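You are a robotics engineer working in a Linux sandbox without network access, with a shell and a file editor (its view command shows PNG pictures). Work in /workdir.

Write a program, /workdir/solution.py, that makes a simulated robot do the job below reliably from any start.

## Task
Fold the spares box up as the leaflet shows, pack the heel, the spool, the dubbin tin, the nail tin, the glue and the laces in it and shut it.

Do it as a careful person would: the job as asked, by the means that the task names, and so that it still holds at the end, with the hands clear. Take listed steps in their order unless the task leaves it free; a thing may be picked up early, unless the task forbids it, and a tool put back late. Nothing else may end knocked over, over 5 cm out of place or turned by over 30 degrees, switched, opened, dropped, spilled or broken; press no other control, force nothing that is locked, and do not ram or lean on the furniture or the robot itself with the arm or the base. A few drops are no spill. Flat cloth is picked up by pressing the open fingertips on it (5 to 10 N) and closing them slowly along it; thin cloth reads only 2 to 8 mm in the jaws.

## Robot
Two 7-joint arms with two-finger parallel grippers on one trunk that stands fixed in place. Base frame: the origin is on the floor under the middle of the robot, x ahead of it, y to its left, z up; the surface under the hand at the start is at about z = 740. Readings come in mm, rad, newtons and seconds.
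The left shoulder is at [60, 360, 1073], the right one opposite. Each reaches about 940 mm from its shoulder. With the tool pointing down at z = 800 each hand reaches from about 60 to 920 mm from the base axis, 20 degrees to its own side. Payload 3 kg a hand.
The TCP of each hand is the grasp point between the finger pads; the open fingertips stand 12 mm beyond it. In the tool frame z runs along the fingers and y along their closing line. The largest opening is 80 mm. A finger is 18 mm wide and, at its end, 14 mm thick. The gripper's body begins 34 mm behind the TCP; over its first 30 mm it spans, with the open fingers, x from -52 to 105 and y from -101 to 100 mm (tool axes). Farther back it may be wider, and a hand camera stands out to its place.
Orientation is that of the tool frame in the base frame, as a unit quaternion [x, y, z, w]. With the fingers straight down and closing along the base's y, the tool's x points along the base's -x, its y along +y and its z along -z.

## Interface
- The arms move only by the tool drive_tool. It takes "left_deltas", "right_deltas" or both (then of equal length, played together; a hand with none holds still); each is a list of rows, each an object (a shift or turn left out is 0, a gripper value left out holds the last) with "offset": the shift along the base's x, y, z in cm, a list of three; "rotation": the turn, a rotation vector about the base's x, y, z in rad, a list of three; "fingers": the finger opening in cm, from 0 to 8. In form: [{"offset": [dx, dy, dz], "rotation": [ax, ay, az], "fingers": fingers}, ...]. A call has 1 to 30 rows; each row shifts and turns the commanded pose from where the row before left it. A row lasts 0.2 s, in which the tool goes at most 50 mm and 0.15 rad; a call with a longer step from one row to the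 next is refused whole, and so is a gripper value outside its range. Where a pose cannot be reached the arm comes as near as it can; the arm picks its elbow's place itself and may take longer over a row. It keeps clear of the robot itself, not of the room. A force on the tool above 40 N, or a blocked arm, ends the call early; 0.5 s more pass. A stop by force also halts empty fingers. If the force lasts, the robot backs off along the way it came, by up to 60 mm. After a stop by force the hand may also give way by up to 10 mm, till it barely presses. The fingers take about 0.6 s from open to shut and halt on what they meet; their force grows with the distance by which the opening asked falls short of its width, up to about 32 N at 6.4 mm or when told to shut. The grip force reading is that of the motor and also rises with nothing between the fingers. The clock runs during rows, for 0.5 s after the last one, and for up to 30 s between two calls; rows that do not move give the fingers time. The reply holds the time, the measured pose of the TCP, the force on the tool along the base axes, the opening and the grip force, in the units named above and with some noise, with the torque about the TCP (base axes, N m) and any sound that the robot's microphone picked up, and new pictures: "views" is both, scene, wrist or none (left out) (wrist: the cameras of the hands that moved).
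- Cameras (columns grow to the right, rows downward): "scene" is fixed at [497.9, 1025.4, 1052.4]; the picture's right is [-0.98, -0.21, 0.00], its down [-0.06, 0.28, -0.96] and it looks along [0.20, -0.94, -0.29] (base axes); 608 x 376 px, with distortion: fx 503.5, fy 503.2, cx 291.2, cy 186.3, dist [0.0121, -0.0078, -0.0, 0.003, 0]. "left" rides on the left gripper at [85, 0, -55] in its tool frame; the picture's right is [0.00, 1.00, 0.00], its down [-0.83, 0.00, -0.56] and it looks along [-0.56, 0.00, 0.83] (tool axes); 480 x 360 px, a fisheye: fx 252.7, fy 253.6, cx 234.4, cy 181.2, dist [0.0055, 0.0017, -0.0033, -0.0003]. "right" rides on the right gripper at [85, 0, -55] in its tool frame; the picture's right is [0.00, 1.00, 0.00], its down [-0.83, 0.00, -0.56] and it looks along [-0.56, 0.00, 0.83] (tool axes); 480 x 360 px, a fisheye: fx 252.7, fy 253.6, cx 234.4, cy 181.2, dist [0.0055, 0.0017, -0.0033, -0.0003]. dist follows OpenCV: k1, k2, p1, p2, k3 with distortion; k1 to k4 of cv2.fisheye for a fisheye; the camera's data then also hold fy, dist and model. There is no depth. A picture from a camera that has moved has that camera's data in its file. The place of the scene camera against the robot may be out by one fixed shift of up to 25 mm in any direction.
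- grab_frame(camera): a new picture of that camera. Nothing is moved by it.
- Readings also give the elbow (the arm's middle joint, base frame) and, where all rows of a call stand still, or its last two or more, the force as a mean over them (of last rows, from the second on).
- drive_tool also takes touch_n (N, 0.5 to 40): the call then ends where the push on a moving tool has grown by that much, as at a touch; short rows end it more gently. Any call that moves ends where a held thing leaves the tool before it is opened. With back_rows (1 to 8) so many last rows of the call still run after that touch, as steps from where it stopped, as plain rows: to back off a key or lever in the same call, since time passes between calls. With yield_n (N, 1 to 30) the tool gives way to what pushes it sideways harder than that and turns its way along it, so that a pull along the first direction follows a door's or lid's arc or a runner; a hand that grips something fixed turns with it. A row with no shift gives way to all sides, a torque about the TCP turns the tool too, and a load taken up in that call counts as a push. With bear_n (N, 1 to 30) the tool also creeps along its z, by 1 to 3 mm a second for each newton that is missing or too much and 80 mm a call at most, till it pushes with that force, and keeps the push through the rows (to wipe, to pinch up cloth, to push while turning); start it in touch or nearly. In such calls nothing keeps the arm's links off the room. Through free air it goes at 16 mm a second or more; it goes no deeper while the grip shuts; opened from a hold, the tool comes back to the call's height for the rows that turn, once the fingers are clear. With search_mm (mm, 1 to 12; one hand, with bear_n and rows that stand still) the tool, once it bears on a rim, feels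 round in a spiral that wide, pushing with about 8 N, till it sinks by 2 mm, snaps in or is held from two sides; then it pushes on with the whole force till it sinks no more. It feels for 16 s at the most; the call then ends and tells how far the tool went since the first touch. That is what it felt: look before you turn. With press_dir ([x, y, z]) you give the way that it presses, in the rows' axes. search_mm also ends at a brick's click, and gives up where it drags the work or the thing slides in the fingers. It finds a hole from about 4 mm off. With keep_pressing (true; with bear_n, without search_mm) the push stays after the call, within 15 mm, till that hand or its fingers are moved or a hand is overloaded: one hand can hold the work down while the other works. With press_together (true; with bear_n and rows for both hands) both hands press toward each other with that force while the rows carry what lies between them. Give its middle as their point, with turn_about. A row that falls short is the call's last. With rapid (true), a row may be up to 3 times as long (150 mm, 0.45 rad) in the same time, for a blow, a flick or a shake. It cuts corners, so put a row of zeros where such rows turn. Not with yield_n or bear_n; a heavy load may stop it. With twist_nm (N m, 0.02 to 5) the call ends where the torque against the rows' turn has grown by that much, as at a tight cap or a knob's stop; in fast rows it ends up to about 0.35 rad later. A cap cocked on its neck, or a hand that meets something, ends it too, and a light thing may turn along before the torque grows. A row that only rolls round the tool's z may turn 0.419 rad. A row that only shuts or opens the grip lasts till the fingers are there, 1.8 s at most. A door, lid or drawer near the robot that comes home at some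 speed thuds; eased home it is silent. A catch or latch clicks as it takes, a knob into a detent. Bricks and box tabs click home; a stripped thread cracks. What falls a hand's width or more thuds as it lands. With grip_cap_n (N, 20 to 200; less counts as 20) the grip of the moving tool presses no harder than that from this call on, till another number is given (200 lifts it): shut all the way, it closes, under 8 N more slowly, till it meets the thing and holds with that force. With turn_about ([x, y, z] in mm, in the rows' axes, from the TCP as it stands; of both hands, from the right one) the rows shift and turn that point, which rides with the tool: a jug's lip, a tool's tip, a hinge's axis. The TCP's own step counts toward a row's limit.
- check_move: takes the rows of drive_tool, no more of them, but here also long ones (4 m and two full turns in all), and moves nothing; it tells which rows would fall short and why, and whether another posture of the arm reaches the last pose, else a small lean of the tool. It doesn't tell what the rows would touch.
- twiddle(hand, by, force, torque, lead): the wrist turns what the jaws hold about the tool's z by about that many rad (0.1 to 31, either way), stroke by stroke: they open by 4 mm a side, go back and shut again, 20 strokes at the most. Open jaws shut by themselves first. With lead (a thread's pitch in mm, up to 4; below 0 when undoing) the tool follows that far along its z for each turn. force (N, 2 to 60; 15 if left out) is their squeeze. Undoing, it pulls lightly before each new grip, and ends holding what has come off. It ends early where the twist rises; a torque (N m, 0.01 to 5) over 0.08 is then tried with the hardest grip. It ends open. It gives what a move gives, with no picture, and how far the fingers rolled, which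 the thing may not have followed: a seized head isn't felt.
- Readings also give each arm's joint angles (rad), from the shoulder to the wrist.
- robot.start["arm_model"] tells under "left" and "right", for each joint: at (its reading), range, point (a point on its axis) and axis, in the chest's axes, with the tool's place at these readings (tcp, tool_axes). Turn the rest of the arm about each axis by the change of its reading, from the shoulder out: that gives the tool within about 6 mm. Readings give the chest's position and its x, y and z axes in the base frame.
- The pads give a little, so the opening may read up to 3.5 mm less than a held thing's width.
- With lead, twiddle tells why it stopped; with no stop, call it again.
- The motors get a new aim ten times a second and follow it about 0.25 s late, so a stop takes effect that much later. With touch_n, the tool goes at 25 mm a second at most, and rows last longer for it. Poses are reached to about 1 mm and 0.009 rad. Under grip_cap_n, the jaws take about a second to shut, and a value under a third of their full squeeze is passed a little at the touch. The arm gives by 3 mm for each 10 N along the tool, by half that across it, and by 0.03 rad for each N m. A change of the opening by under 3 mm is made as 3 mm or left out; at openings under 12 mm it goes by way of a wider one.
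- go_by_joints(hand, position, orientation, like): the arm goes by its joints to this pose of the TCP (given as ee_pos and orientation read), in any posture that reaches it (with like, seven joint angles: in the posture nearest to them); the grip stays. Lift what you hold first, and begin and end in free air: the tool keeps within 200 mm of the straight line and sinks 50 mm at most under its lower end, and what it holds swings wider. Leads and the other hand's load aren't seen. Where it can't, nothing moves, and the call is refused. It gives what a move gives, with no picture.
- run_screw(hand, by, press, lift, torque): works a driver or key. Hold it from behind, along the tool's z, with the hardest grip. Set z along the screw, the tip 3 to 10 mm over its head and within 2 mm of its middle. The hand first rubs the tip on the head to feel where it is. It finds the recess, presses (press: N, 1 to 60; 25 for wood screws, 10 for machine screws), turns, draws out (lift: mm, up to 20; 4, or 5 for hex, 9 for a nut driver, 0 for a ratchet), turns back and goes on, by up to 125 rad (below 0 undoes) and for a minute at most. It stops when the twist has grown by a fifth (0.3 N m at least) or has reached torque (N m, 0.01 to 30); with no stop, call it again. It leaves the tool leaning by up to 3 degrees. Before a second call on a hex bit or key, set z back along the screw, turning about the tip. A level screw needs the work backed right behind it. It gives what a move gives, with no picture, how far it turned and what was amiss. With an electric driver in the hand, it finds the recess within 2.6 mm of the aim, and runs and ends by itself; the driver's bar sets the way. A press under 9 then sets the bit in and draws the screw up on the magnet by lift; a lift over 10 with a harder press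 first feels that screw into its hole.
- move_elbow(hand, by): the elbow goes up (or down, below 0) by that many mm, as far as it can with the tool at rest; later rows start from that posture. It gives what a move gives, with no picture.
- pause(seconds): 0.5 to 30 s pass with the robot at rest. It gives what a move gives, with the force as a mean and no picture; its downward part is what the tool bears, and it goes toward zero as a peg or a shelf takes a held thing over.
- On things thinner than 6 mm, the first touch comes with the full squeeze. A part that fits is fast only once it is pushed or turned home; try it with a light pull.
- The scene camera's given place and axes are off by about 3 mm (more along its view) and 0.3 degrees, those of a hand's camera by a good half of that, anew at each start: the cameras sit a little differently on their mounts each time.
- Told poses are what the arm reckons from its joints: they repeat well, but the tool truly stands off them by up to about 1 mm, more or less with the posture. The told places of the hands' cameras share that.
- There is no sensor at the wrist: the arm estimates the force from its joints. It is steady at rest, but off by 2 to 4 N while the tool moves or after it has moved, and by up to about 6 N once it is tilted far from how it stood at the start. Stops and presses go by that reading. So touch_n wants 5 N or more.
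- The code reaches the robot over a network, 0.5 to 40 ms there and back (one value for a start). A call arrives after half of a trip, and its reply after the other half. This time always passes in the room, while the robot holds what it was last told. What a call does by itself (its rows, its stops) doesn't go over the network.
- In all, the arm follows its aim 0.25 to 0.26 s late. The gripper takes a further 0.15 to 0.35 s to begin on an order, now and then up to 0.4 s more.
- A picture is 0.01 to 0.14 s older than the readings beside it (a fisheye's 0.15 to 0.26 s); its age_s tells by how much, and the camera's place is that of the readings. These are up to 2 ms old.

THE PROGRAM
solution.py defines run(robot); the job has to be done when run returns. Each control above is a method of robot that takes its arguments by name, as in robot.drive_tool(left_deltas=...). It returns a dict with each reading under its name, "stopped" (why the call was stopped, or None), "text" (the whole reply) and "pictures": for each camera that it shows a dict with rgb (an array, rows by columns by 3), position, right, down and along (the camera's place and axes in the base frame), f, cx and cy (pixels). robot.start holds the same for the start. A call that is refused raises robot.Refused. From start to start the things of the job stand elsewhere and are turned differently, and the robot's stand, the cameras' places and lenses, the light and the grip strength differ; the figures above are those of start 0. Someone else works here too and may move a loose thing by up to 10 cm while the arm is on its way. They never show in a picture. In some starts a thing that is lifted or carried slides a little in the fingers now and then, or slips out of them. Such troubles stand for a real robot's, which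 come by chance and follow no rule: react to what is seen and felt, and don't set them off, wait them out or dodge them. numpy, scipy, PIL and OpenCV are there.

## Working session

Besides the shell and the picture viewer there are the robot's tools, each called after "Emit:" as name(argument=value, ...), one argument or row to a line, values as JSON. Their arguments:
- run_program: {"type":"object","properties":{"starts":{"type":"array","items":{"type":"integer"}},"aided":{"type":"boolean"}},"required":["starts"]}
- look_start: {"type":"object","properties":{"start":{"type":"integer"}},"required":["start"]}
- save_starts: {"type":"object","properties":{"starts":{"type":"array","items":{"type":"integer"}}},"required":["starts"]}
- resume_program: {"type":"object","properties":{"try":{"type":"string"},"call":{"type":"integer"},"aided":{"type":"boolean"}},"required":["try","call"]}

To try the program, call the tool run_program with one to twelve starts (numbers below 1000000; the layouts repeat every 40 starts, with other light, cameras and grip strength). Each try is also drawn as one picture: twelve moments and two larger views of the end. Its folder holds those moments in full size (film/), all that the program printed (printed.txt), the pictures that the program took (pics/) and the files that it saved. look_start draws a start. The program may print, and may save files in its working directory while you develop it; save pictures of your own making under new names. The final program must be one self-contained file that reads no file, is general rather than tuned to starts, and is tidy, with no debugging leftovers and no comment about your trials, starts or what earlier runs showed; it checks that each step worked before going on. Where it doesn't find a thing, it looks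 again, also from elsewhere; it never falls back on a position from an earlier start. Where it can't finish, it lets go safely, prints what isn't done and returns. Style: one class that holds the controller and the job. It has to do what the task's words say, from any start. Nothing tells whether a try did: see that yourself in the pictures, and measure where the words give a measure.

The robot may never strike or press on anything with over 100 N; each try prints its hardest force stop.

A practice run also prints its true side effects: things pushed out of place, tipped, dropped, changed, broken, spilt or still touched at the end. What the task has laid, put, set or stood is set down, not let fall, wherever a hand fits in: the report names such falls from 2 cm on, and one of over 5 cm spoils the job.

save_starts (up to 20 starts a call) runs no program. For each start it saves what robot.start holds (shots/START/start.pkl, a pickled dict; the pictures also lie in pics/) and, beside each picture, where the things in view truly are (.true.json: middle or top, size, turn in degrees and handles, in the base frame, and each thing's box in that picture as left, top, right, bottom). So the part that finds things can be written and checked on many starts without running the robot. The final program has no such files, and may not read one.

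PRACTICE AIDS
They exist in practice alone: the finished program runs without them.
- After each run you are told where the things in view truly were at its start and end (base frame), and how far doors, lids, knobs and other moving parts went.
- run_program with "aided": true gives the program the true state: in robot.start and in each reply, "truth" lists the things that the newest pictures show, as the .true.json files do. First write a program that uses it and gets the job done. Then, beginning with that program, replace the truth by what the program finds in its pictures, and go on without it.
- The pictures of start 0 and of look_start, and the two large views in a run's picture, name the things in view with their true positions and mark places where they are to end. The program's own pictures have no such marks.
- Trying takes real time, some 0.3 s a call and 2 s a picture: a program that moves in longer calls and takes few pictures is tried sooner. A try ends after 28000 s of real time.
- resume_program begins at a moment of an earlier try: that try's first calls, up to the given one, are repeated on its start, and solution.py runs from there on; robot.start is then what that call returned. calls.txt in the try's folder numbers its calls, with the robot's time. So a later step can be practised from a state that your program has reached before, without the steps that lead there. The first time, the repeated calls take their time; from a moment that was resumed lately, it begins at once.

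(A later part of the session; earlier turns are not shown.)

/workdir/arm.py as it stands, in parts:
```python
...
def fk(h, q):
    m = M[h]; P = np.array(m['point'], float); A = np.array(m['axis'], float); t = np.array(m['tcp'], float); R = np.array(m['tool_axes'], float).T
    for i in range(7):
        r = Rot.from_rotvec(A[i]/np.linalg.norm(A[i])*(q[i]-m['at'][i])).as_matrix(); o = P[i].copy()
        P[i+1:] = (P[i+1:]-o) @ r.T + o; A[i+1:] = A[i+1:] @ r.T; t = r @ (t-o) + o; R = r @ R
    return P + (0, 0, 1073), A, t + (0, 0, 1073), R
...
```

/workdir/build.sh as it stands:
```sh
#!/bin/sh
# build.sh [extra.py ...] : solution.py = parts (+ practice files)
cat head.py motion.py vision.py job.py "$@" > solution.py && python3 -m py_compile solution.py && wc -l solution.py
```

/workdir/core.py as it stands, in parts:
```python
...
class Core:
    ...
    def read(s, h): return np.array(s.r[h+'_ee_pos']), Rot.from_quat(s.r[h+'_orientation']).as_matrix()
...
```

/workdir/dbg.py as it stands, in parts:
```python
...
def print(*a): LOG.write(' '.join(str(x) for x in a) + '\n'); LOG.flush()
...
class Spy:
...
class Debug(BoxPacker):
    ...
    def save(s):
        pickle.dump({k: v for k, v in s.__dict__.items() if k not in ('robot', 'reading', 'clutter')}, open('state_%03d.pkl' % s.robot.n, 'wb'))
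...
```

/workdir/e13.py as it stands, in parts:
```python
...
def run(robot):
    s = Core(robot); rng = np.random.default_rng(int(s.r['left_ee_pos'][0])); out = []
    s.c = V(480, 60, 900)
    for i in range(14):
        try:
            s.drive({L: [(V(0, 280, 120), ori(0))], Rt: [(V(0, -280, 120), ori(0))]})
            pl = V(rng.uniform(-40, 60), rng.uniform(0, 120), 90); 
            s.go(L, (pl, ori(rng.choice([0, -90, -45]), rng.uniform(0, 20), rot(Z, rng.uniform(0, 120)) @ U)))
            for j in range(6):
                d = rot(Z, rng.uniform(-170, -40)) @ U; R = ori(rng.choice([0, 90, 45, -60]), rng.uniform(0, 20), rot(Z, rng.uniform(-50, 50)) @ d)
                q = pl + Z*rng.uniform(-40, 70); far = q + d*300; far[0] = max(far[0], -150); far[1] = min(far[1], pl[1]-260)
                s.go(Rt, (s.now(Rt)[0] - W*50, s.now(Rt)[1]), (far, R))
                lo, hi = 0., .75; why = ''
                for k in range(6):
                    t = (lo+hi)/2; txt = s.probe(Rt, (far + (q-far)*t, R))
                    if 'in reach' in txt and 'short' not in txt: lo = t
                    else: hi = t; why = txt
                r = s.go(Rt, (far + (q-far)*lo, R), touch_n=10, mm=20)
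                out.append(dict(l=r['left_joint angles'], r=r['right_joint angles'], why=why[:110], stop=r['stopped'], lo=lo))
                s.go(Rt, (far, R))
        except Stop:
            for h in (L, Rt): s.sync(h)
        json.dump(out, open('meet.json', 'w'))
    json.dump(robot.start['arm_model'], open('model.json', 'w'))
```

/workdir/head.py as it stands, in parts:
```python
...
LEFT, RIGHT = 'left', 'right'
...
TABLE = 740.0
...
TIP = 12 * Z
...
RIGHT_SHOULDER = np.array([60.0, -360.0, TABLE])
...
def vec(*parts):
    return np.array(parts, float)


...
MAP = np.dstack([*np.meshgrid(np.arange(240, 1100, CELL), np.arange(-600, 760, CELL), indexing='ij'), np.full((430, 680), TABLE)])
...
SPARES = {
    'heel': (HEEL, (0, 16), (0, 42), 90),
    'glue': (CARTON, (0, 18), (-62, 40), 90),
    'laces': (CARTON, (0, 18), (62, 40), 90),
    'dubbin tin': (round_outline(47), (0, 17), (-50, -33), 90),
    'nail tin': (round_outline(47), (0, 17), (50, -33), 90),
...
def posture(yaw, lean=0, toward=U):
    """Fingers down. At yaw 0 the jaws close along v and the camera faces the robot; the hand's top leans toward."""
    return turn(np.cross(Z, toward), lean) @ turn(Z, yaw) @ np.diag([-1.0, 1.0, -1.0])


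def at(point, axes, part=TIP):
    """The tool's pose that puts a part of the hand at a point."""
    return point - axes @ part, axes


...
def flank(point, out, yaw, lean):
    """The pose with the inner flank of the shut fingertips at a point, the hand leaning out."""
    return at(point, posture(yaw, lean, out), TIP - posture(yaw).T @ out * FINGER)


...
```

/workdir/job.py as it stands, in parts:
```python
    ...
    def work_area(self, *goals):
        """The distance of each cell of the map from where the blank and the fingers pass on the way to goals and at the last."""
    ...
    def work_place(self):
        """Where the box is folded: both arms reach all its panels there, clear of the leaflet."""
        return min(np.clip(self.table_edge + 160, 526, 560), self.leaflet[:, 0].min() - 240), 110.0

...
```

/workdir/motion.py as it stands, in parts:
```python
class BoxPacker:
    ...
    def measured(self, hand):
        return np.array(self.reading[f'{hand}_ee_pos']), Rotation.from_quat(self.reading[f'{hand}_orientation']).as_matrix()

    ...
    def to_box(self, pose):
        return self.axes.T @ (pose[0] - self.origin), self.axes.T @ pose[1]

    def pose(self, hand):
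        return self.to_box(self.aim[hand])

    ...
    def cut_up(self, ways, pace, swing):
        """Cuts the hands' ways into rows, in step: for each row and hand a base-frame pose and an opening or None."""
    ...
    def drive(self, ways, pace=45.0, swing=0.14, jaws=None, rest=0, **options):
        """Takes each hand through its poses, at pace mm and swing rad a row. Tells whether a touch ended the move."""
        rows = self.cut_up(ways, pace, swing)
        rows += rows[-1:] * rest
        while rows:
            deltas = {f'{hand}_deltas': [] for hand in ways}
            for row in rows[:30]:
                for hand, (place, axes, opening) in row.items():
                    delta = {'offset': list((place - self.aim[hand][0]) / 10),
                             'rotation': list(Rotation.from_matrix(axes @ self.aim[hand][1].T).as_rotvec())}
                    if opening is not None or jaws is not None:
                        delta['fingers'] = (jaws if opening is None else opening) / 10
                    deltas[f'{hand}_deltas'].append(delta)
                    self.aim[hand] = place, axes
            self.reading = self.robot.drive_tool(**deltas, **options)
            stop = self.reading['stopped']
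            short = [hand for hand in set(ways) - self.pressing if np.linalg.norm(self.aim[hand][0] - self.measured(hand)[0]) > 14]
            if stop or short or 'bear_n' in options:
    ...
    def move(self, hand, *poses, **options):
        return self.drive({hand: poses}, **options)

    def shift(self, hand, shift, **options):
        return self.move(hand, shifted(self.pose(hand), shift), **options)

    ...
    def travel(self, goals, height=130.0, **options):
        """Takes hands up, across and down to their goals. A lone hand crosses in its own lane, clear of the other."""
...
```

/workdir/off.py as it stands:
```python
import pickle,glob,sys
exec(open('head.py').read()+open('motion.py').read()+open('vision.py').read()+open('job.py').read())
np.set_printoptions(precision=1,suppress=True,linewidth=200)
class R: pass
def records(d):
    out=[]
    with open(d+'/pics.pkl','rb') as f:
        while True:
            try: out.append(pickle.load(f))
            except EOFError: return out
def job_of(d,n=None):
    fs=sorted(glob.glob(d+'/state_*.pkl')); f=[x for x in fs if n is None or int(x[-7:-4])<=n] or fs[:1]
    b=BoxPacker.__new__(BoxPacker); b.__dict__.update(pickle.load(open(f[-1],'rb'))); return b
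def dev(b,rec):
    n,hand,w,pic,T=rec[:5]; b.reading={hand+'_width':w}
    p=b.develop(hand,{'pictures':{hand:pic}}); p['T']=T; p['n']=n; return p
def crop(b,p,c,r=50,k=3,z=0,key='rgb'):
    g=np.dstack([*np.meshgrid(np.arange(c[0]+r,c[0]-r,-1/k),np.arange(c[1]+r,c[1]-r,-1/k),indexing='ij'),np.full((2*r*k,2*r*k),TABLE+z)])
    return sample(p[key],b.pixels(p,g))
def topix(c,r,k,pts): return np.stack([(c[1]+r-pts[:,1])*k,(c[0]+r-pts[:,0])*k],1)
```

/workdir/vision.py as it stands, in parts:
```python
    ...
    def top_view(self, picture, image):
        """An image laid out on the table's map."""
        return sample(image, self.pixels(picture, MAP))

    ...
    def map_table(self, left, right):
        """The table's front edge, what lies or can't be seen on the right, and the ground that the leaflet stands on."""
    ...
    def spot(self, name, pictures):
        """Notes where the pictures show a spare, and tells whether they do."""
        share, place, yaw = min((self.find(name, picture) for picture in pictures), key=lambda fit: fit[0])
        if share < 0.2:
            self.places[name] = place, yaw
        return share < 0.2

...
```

```bash
cd /workdir && for r in 057_start0 057_start29 057_start20 056_start30; do echo == $r; grep -E " (close_sides|roll_front):" runs/$r/trace.txt | cut -c1-140 | head -12; done; ls runs/057_start0; tail -3 runs/057_start0/calls.txt | cut -c1-200
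```

```text
== 057_start0
260 495 close_sides:915 l [39.8 86.  65.7] F[-2. -1.  1.] w0.0  
261 497 close_sides:916 r [-119.4  -82.3   80.7] F[0. 0. 0.] w0.0  
262 499 close_sides:918 l [23.2 86.  58.9] F[ 1. -1.  6.] w0.0 | r [-102.3  -82.3   77.5] F[-1.  2.  6.] w0.0  
263 501 close_sides:918 l [ 8.1 85.8 47.7] F[ 1. -2.  6.] w0.0 | r [-86.9 -81.9  73.6] F[0. 1. 5.] w0.0  
264 504 close_sides:918 l [-1.  86.2 17.7] F[ 1. -1.  8.] w0.0 | r [-71.1 -81.   67. ] F[-0.  3.  5.] w0.0  
265 506 close_sides:921 l [-1.  86.  17.6] F[-1.  0. 20.] w0.0  
266 507 close_sides:922 r [-81.1 -83.4  88.1] F[-0. -1. -1.] w0.0  
267 507 close_sides:923 r [-83.7 -83.   96.9] F[ 0.  1. -1.] w0.0  
== 057_start29
201 393 close_sides:915 l [41.7 86.  65. ] F[-2.  1. -2.] w0.0  
202 395 close_sides:916 r [-119.3  -83.7   80.8] F[-1. -1.  2.] w0.0  
203 397 close_sides:918 l [25.  85.9 59. ] F[-1.  0.  2.] w0.0 | r [-102.1  -83.7   77.2] F[-1.  1.  6.] w0.0  
204 399 close_sides:918 l [ 9.2 86.1 47.9] F[ 1. -0.  3.] w0.0 | r [-86.9 -83.5  73. ] F[-1. -0.  8.] w0.0  
205 402 close_sides:918 l [ 0.5 86.9 18.2] F[-0. -1.  5.] w0.0 | r [-71.2 -83.1  66.8] F[-2.  2.  6.] w0.0  
206 404 close_sides:921 l [ 0.9 86.5 18.1] F[-6.  1. 18.] w0.0  
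207 405 close_sides:922 r [-80.3 -85.5  88.4] F[ 0. -0.  1.] w0.0  
208 406 close_sides:923 r [-82.8 -85.3  94.6] F[-0.  0.  1.] w0.0  
== 057_start20
165 322 close_sides:915 l [40.5 86.9 65.4] F[1. 1. 1.] w0.0  
166 324 close_sides:916 r [-121.2  -82.8   80.8] F[1. 0. 0.] w0.0  
167 326 close_sides:918 l [23.3 87.6 58.6] F[2. 2. 3.] w0.0 | r [-104.4  -82.4   77.3] F[-2. -1.  4.] w0.0  
168 329 close_sides:918 l [ 8.6 87.3 47.5] F[2. 2. 6.] w0.0 | r [-88.5 -82.2  73.3] F[-1. -0.  4.] w0.0  
169 332 close_sides:918 l [-0.5 87.5 17.9] F[0. 1. 7.] w0.0 | r [-73.  -81.9  66.8] F[-3.  0.  4.] w0.0  
170 333 close_sides:921 l [-0.5 87.2 17.7] F[-2.  1. 20.] w0.0  
171 334 close_sides:922 r [-82.9 -83.5  88.3] F[ 0. -2. -2.] w0.0  
172 335 close_sides:923 r [-85.8 -83.6  98.6] F[ 0. -1. -1.] w0.0  
== 056_start30
176 332 close_sides:913 l [39.6 85.3 65.6] F[ 2. -1. -2.] w0.0  
177 334 close_sides:914 r [-120.   -84.8   80.1] F[-2. -1.  0.] w0.0  
178 336 close_sides:916 l [24.1 85.9 59.2] F[ 2. -2.  0.] w0.0 | r [-103.3  -83.7   77.3] F[-2. -2. 10.] w0.0  
179 339 close_sides:916 l [ 8.3 86.  48. ] F[ 3. -0.  1.] w0.0 | r [-87.3 -83.9  72.9] F[-3. -1.  8.] w0.0  
180 342 close_sides:916 l [-0.8 85.4 17.9] F[1. 0. 7.] w0.0 | r [-73.3 -82.9  66.9] F[-8. -0. 12.] w0.0  
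181 343 close_sides:919 l [-0.7 85.  17.8] F[-1.  1. 20.] w0.0  
182 345 close_sides:920 r [-81.5 -83.6  88.3] F[-1. -2.  1.] w0.0  
183 346 close_sides:921 r [-102.   -83.6  147.9] F[-2. -0. -0.] w0.0  
184 350 roll_front:932 r [   0.5 -201.6   71.3] F[-1. -2.  1.] w50.4  
185 356 roll_front:933 r [  2.2 -63.2  60. ] F[-2. -3.  7.] w52.4  
186 359 roll_front:935 r [  2.2 -71.9  45.1] F[-1. -4. 13.] w29.2  
187 361 roll_front:937 r [  2.3 -75.   37.9] F[ 1. -1.  9.] w22.2  
calls.txt
clutter.png
film
film.png
log.txt
pics
pics.pkl
printed.txt
solution.py
state_006.pkl
state_074.pkl
state_089.pkl
state_102.pkl
state_115.pkl
state_130.pkl
state_148.pkl
state_166.pkl
state_180.pkl
state_194.pkl
state_215.pkl
state_237.pkl
state_259.pkl
trace.txt
269 509.5 s drive_tool
270 511.1 s drive_tool
271 511.8 s drive_tool
```

```bash
cd /workdir
cat > x2.py <<'P'

exec(open('/dev/null').read())
def fk(m, q):
    P = np.array(m['point'], float); A = np.array(m['axis'], float); t = np.array(m['tcp'], float); R = np.array(m['tool_axes'], float).T
    for i in range(7):
        r = Rotation.from_rotvec(A[i]/np.linalg.norm(A[i])*(q[i]-m['at'][i])).as_matrix(); o = P[i].copy()
        P[i+1:] = (P[i+1:]-o) @ r.T + o; A[i+1:] = A[i+1:] @ r.T; t = r @ (t-o) + o; R = r @ R
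    return P + (0, 0, 1073), A, t + (0, 0, 1073), R
def seg(a, b, c, d):
    s = np.linspace(0, 1, 15)[:, None]; X = a+(b-a)*s; Y = c+(d-c)*s
    return np.linalg.norm(X[:, None]-Y[None], axis=2).min()
def pts(m, q):
    P,A,t,R=fk(m,q); z=R[:,2]; x=R[:,0]; y=R[:,1]
    return dict(fore=(P[3],P[4]), j7=(t-z*250,t-z*110), w6=(P[4]-A[5]*60,P[4]+A[5]*60), l6=(P[4],t-z*207), bulge=(t-z*135+y*55,)*2, hand=(t-z*70-y*75,t-z*70+y*75), cam=(t-z*62+x*92,)*2)
RAD=dict(fore=60,j7=48,w6=55,l6=55,bulge=35,hand=35,cam=22)
def clear(M, r):
    key = [k for k in r if k.startswith('left_joint')][0][4:]
    a,b=pts(M['left'],r['left'+key]),pts(M['right'],r['right'+key])
    return sorted((round(seg(*a[i],*b[j])-RAD[i]-RAD[j]),i,j) for i in a for j in b)[:2], np.round(r['left'+key],2).tolist(), np.round(r['right'+key],2).tolist()
def run(robot):
    spy = Spy(robot); s = spy.job = Debug(spy); M = robot.start['arm_model']
    def chk(*poses):
        last = s.aim[RIGHT]; rows = []
        for row in s.cut_up({RIGHT: poses}, 20, 0.14):
            p, a, _ = row[RIGHT]; rows.append({'offset': list((p - last[0]) / 10), 'rotation': list(Rotation.from_matrix(a @ last[1].T).as_rotvec())}); last = p, a
        return len(rows), robot.check_move(right_deltas=rows[:30])['text'][:260].replace('\n', ' ')
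    try:
        for X in (567, 530):
            s.origin = vec(X, 114, TABLE)
            s.travel({RIGHT: (vec(0, -220, 150), posture(45))}, jaws=0); s.travel({LEFT: (vec(0, 86, 18), posture(-90))}, jaws=0)
            s.travel({RIGHT: (vec(-120, -83, 80), posture(90, 20, -U))}, height=90, jaws=0); print(X, clear(M, s.reading))
            s.move(RIGHT, (vec(-72, -83, 67), posture(90, 20, -U))); print(clear(M, s.reading))
            s.shift(RIGHT, -10 * U + 25 * Z, pace=10); print(clear(M, s.reading), s.to_box(s.measured(RIGHT))[0])
            p, a = s.pose(RIGHT)
            print('up', chk((p - 20 * U + 60 * Z, a)))
            print('back', chk((vec(-83, -120, 105), a), (vec(-60, -200, 125), posture(60))))
            s.move(RIGHT, (vec(-83, -120, 105), a)); print(clear(M, s.reading))
            s.move(RIGHT, (vec(-60, -200, 125), posture(60))); print(clear(M, s.reading))
            s.move(RIGHT, (vec(0, -200, 70), posture(0, 12, -V)), jaws=50); print(clear(M, s.reading))
            for v, z, l in ((-54, 80, 10), (-36, 47, 2), (-59, 27, -3)):
                s.move(RIGHT, at(vec(0, v, z), posture(0, l, -V), TIP + V * 25)); print(v, clear(M, s.reading))
            s.move(RIGHT, (vec(0, -220, 150), posture(0)))
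        for lean in (35, 50):
            s.travel({RIGHT: flank(vec(0, -190, 60), -V, -90, lean)}, jaws=0); print('lean', lean, clear(M, s.reading))
    except Exception: print(traceback.format_exc()[-300:], clear(M, s.reading))
P
sed -i '/dev\/null/d' x2.py; ./build.sh dbg.py x2.py
```

```text
1195 solution.py
```

Emit:
run_program(
  starts=[25],
)

```text
start 25: the program ran to its end; ended at 43 s after 30 calls; force stops 0; side effects: none; picture: runs/059_start25/film.png
truly, at the start (base frame, mm): spares box middle [547.0, 175.0, 741.0], turned 4.0 degrees; heel middle [661.0, -84.0, 748.0], turned -75.0 degrees; spares box inside top [547.0, 176.0, 743.0], turned 4.0 degrees; spool middle [450.0, -274.0, 751.0], turned -110.0 degrees; dubbin tin middle [614.0, -225.0, 748.0], turned 166.0 degrees; nail tin middle [803.0, -208.0, 748.0], turned -138.0 degrees; glue middle [492.0, -135.0, 749.0], turned 87.0 degrees; laces middle [698.0, -216.0, 749.0], turned -7.0 degrees; spares box right side middle [685.0, 185.0, 741.0], turned to 0.0 degrees (shut 90.0, open 0.0); spares box right front ear middle [693.0, 73.0, 741.0], turned to -0.0 degrees (shut 90.0, open 0.0); spares box front wall middle [555.0, 62.0, 741.0], turned to -0.0 degrees (shut 90.0, open 0.0); spares box wall top middle [558.0, 32.0, 741.0], turned to -0.0 degrees (shut 90.0, open 0.0); spares box inner wall middle [560.0, 3.0, 741.0], turned to -0.0 degrees (shut 90.0, open 0.0); spares box right back ear middle [676.0, 297.0, 741.0], turned to 0.0 degrees (shut 90.0, open 0.0); leaflet middle [904.0, 130.0, 873.0], turned -90.0 degrees; spares box back wall middle [538.0, 287.0, 741.0], turned to -0.0 degrees (shut 90.0, open 0.0)
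truly, at the end (base frame, mm): spares box middle [547.0, 175.0, 741.0], turned 4.0 degrees; heel middle [661.0, -84.0, 748.0], turned -75.0 degrees; spares box inside top [547.0, 176.0, 743.0], turned 4.0 degrees; spool middle [450.0, -274.0, 751.0], turned -110.0 degrees; dubbin tin middle [614.0, -225.0, 748.0], turned 166.0 degrees; nail tin middle [803.0, -208.0, 748.0], turned -138.0 degrees; glue middle [492.0, -135.0, 749.0], turned 87.0 degrees; laces middle [698.0, -216.0, 749.0], turned -7.0 degrees; spares box back wall middle [538.0, 287.0, 741.0], turned to -0.0 degrees (shut 90.0, open 0.0); spares box inner wall middle [560.0, 3.0, 741.0], turned to -0.0 degrees (shut 90.0, open 0.0); spares box left side middle [409.0, 164.0, 741.0], turned to 0.0 degrees (shut 90.0, open 0.0); spares box wall top middle [558.0, 32.0, 741.0], turned to -0.0 degrees (shut 90.0, open 0.0); spares box front wall middle [555.0, 62.0, 741.0], turned to -0.0 degrees (shut 90.0, open 0.0); spares box left back ear middle [401.0, 276.0, 741.0], turned to 0.0 degrees (shut 90.0, open 0.0); spares box right side middle [685.0, 185.0, 741.0], turned to 0.0 degrees (shut 90.0, open 0.0); spares box right back ear middle [676.0, 297.0, 741.0], turned to 0.0 degrees (shut 90.0, open 0.0)
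truly, parts that move: spares box right side turns from 90 (shut) to 0 (open) degrees: 0 at the start, 0 to 0 on the way, 0 at the end; spares box right front ear turns from 90 (shut) to 0 (open) degrees: -0 at the start, -0 to -0 on the way, -0 at the end; spares box front wall turns from 90 (shut) to 0 (open) degrees: -0 at the start, -0 to -0 on the way, -0 at the end; spares box wall top turns from 90 (shut) to 0 (open) degrees: -0 at the start, -0 to -0 on the way, -0 at the end; spares box inner wall turns from 90 (shut) to 0 (open) degrees: -0 at the start, -0 to -0 on the way, -0 at the end; spares box right back ear turns from 90 (shut) to 0 (open) degrees: 0 at the start, 0 to 0 on the way, 0 at the end; spares box back wall turns from 90 (shut) to 0 (open) degrees: -0 at the start, -0 to -0 on the way, -0 at the end; spares box left front ear turns from 90 (shut) to 0 (open) degrees: -0 at the start, -0 to -0 on the way, -0 at the end
```

```bash
cd /workdir && cat runs/059_start25/log.txt | cut -c1-330
```

```text
567 ([(69, 'w6', 'j7'), (78, 'w6', 'l6')], [0.08, 0.56, 0.19, 2.24, -0.3, 0.36, -1.05], [0.7, 0.42, 0.06, 2.28, -0.97, 0.32, 0.08])
([(58, 'w6', 'j7'), (58, 'w6', 'l6')], [0.08, 0.56, 0.19, 2.24, -0.3, 0.36, -1.05], [0.64, 0.52, 0.06, 2.16, -0.92, 0.31, -0.02])
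([(59, 'w6', 'j7'), (68, 'w6', 'l6')], [0.08, 0.56, 0.19, 2.24, -0.3, 0.36, -1.05], [0.62, 0.44, 0.1, 2.21, -0.89, 0.34, -0.05]) [-82.  -82.7  91.8]
up (4, 'every row is in reach')
back (7, 'every row is in reach')
([(96, 'w6', 'j7'), (107, 'w6', 'l6')], [0.08, 0.56, 0.19, 2.24, -0.3, 0.36, -1.05], [0.57, 0.36, 0.08, 2.31, -0.9, 0.3, -0.08])
([(151, 'w6', 'hand'), (162, 'w6', 'bulge')], [0.08, 0.56, 0.19, 2.24, -0.3, 0.36, -1.05], [0.23, 0.28, 0.31, 2.32, -0.16, 0.55, -0.39])
([(143, 'j7', 'hand'), (147, 'l6', 'hand')], [0.08, 0.56, 0.19, 2.24, -0.3, 0.36, -1.05], [0.25, 0.51, 0.23, 2.17, 0.2, 0.39, 0.26])
-54 ([(20, 'j7', 'hand'), (28, 'l6', 'hand')], [0.08, 0.56, 0.19, 2.24, -0.3, 0.36, -1.05], [0.49, 0.6, 0.16, 1.94, 0.1, 0.52, 0.54])
-36 ([(-9, 'j7', 'hand'), (11, 'l6', 'bulge')], [0.08, 0.57, 0.19, 2.23, -0.3, 0.36, -1.05], [0.62, 0.7, 0.06, 1.81, -0.01, 0.62, 0.67])
-59 ([(9, 'j7', 'hand'), (22, 'hand', 'hand')], [0.08, 0.56, 0.19, 2.24, -0.3, 0.36, -1.05], [0.66, 0.72, 0.0, 1.81, -0.07, 0.64, 0.72])
530 ([(73, 'w6', 'j7'), (81, 'w6', 'l6')], [0.08, 0.51, 0.2, 2.36, -0.33, 0.3, -1.0], [0.79, 0.37, 0.01, 2.35, -0.99, 0.3, 0.17])
([(63, 'w6', 'l6'), (64, 'w6', 'j7')], [0.08, 0.51, 0.2, 2.36, -0.33, 0.3, -1.0], [0.73, 0.47, 0.01, 2.24, -0.95, 0.29, 0.07])
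([(64, 'w6', 'j7'), (72, 'w6', 'l6')], [0.08, 0.51, 0.2, 2.36, -0.33, 0.3, -1.0], [0.72, 0.39, 0.04, 2.29, -0.91, 0.32, 0.03]) [-81.5 -82.3  91.7]
up (4, 'every row is in reach')
back (7, 'every row is in reach')
([(101, 'w6', 'j7'), (111, 'w6', 'l6')], [0.08, 0.51, 0.2, 2.36, -0.33, 0.3, -1.0], [0.68, 0.3, 0.02, 2.39, -0.93, 0.28, 0.0])
([(157, 'w6', 'hand'), (168, 'w6', 'bulge')], [0.08, 0.51, 0.2, 2.36, -0.33, 0.3, -1.0], [0.33, 0.21, 0.25, 2.42, -0.1, 0.51, -0.39])
([(144, 'j7', 'hand'), (148, 'l6', 'hand')], [0.08, 0.51, 0.2, 2.36, -0.33, 0.3, -1.0], [0.3, 0.44, 0.21, 2.29, 0.3, 0.34, 0.21])
-54 ([(22, 'j7', 'hand'), (29, 'l6', 'hand')], [0.08, 0.51, 0.2, 2.36, -0.33, 0.3, -1.0], [0.56, 0.53, 0.12, 2.05, 0.17, 0.46, 0.52])
-36 ([(-8, 'j7', 'hand'), (12, 'l6', 'bulge')], [0.08, 0.51, 0.2, 2.36, -0.33, 0.3, -1.0], [0.74, 0.63, -0.02, 1.93, 0.07, 0.55, 0.66])
-59 ([(9, 'j7', 'hand'), (21, 'hand', 'hand')], [0.08, 0.51, 0.2, 2.35, -0.33, 0.3, -1.0], [0.77, 0.66, -0.07, 1.94, 0.01, 0.58, 0.7])
lean 35 ([(178, 'l6', 'cam'), (179, 'j7', 'cam')], [0.08, 0.51, 0.2, 2.36, -0.34, 0.3, -1.0], [0.39, 0.46, 0.07, 2.24, 1.31, 0.53, 0.82])
lean 50 ([(207, 'l6', 'cam'), (208, 'j7', 'cam')], [0.08, 0.51, 0.2, 2.36, -0.34, 0.3, -1.0], [0.31, 0.5, 0.05, 2.23, 1.54, 0.78, 0.55])
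```

```bash
cd /workdir && ls runs/057_start0/film; tail -8 runs/057_start0/trace.txt | cut -c1-150; python3 - <<'P'
from PIL import Image
import glob
f=sorted(glob.glob('runs/057_start0/film/*.png'))
ims=[Image.open(x).convert('RGB') for x in (f[-1],f[-2])]; print([i.size for i in ims],f[-2:])
w=sum(i.size[0] for i in ims); o=Image.new('RGB',(w,max(i.size[1] for i in ims))); x=0
for i in ims: o.paste(i,(x,0)); x+=i.size[0]
o.thumbnail((1400,700)); o.save('v/a.png')
P
```

```text
00_0s.png
01_25s.png
02_49s.png
03_78s.png
04_100s.png
05_129s.png
06_163s.png
07_204s.png
08_253s.png
09_344s.png
10_432s.png
11_512s.png
264 504 close_sides:918 l [-1.  86.2 17.7] F[ 1. -1.  8.] w0.0 | r [-71.1 -81.   67. ] F[-0.  3.  5.] w0.0  
265 506 close_sides:921 l [-1.  86.  17.6] F[-1.  0. 20.] w0.0  
266 507 close_sides:922 r [-81.1 -83.4  88.1] F[-0. -1. -1.] w0.0  
267 507 close_sides:923 r [-83.7 -83.   96.9] F[ 0.  1. -1.] w0.0  
268 509 withdraw:370 r [-83.9 -83.   97.1] F[-0.  1. -1.] w12.0  
269 510 withdraw:371 r [-83.9 -83.   97. ] F[-0.  1. -1.] w12.0  
270 511 withdraw:370 r [-83.6 -83.1  97.3] F[ 1.  0. -1.] w24.1  
271 512 withdraw:371 r [-83.6 -83.   97.4] F[ 1.  0. -0.] w24.1  
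[(640, 400), (640, 400)] ['runs/057_start0/film/10_432s.png', 'runs/057_start0/film/11_512s.png']
```

View /workdir/v/a.png

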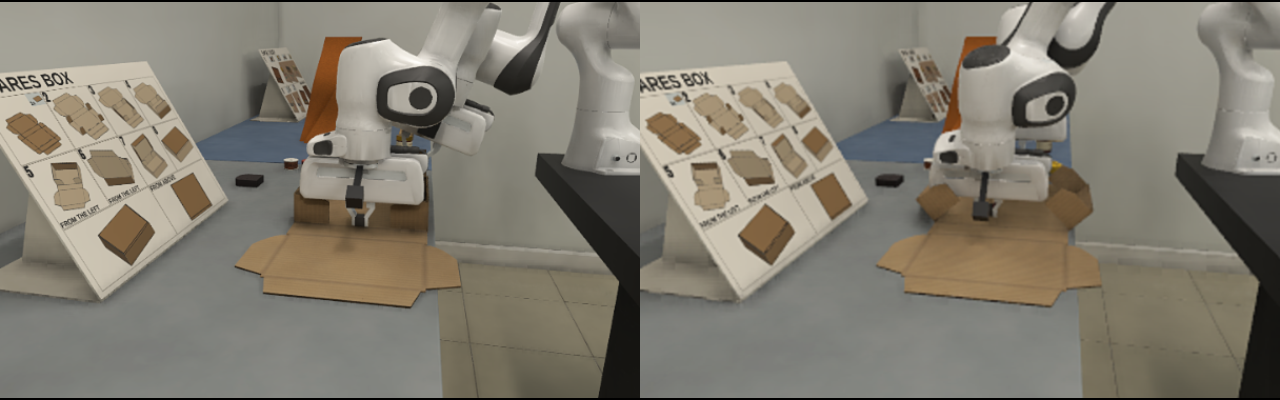

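```bash
cd /workdir && cut -c1-130 runs/057_start1/log.txt | head -24; cat > t11.py <<'P'
exec(open('off.py').read())
out=[]
for d in sys.argv[1:]:
    b=job_of(d,6); recs=records(d); P=[dev(b,r) for r in recs[:6]]
    b.map_table(P[2],P[3]); b.places={}
    for name in SPARES: b.spot(name,[P[3],P[5],P[1],P[2]])
    img=b.top_view(P[3],P[3]['rgb']).clip(0,255).astype(np.uint8).copy()
    x,y=b.work_place(); backed=max(x,b.table_edge+152); goals=(backed,y-1.5*max(backed-606,0)),(x,y)
    ko=b.work_area(*goals)
    img[b.clutter]=img[b.clutter]*0.6+vec(100,0,0); img[np.abs(ko-45)<1.5]=(0,255,0); img[np.abs(np.linalg.norm(MAP-RIGHT_SHOULDER,axis=2)-745)<1.5]=(0,0,255);img[np.abs(np.linalg.norm(MAP-RIGHT_SHOULDER,axis=2)-310)<1.5]=(0,0,255)
    for n,(p,_) in b.places.items(): cv2.circle(img,(int((p[1]+600)/2),int((p[0]-240)/2)),14,(255,255,0),1)
    out.append(img[:380,:420][::-1,::-1])
cv2.imwrite('v/a.png',np.vstack([np.hstack(out[i:i+3]) for i in range(0,len(out),3)])[...,::-1])
P
python3 t11.py runs/057_start1 runs/057_start22 runs/057_start34 runs/057_start35 runs/057_start20 runs/057_start32
```

```text
6 8s box 684 194 14.2 err 1.2 -1.1 0.2 n465 m0.16 
edge 498.0 leaflet 953.0024 None mount [ 0.5 -0.1  0.6 -0.1  0.1 -0. ] [-0.7 -0.3 -0.6 -0.1  0.  -0.2]
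  6 spot heel 0.13 0.06 0.04 0.08 [560.1  15.5] err [-2.9 -2.5] 1
  6 spot glue 0.11 0.05 0.06 0.07 [578.7 -76. ] err [ 1.7 -1. ] -1
  6 spot laces 0.05 1.00 0.04 0.03 [ 782.2 -218.4] err [ 0.2 -1.4] -1
  6 spot dubbin tin 0.08 0.05 0.09 0.07 [767.9 -86.1] err [ 1.9 -0.1] 63
  6 spot nail tin 0.09 0.07 0.09 0.10 [850.1 -55.4] err [ 3.1 -0.4] 86
  6 spot spool 0.04 0.05 0.04 0.03 [ 683.5 -112.6] err [ 0.5 -0.6] 45
  8 spot laces 0.05 [ 782.3 -217.1] err [ 0.3 -0.1] -1
  19 spot laces 0.06 [ 695.5 -222.2] err [ 0.5 -1.2] 4
  21 spot spool 0.02 [ 683.7 -112.7] err [ 0.7 -0.7] 47
  32 spot spool 0.04 [ 613.4 -238.5] err [ 1.4 -0.5] 41
  34 spot dubbin tin 0.06 [767.2 -86.4] err [ 1.2 -0.4] 40
  45 spot dubbin tin 0.07 [ 742.  -291.1] err [ 1.  -1.1] 56
  47 spot glue 0.05 [577.8 -76. ] err [ 0.8 -1. ] -1
  58 spot glue 0.05 [ 547.7 -286.9] err [1.7 0.1] 0
  60 spot nail tin 0.07 [848.7 -55.8] err [ 1.7 -0.8] -78
  71 spot nail tin 0.06 [ 664.8 -296.7] err [ 0.8 -0.7] 71
  73 spot heel 0.10 [566.9  12.9] err [ 3.9 -5.1] 88
  84 spot heel 1.00 NONE [598.0, -309.0, 757.0]
  86 spot heel 0.07 [ 596.9 -309.2] err [-1.1 -0.2] -1
  88 spot heel 0.51 NONE [598.0, -309.0, 757.0]
  90 spot heel 0.12 [ 595.9 -313. ] err [-2.1 -4. ] -90
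  92 spot heel 0.52 NONE [598.0, -309.0, 757.0]
```

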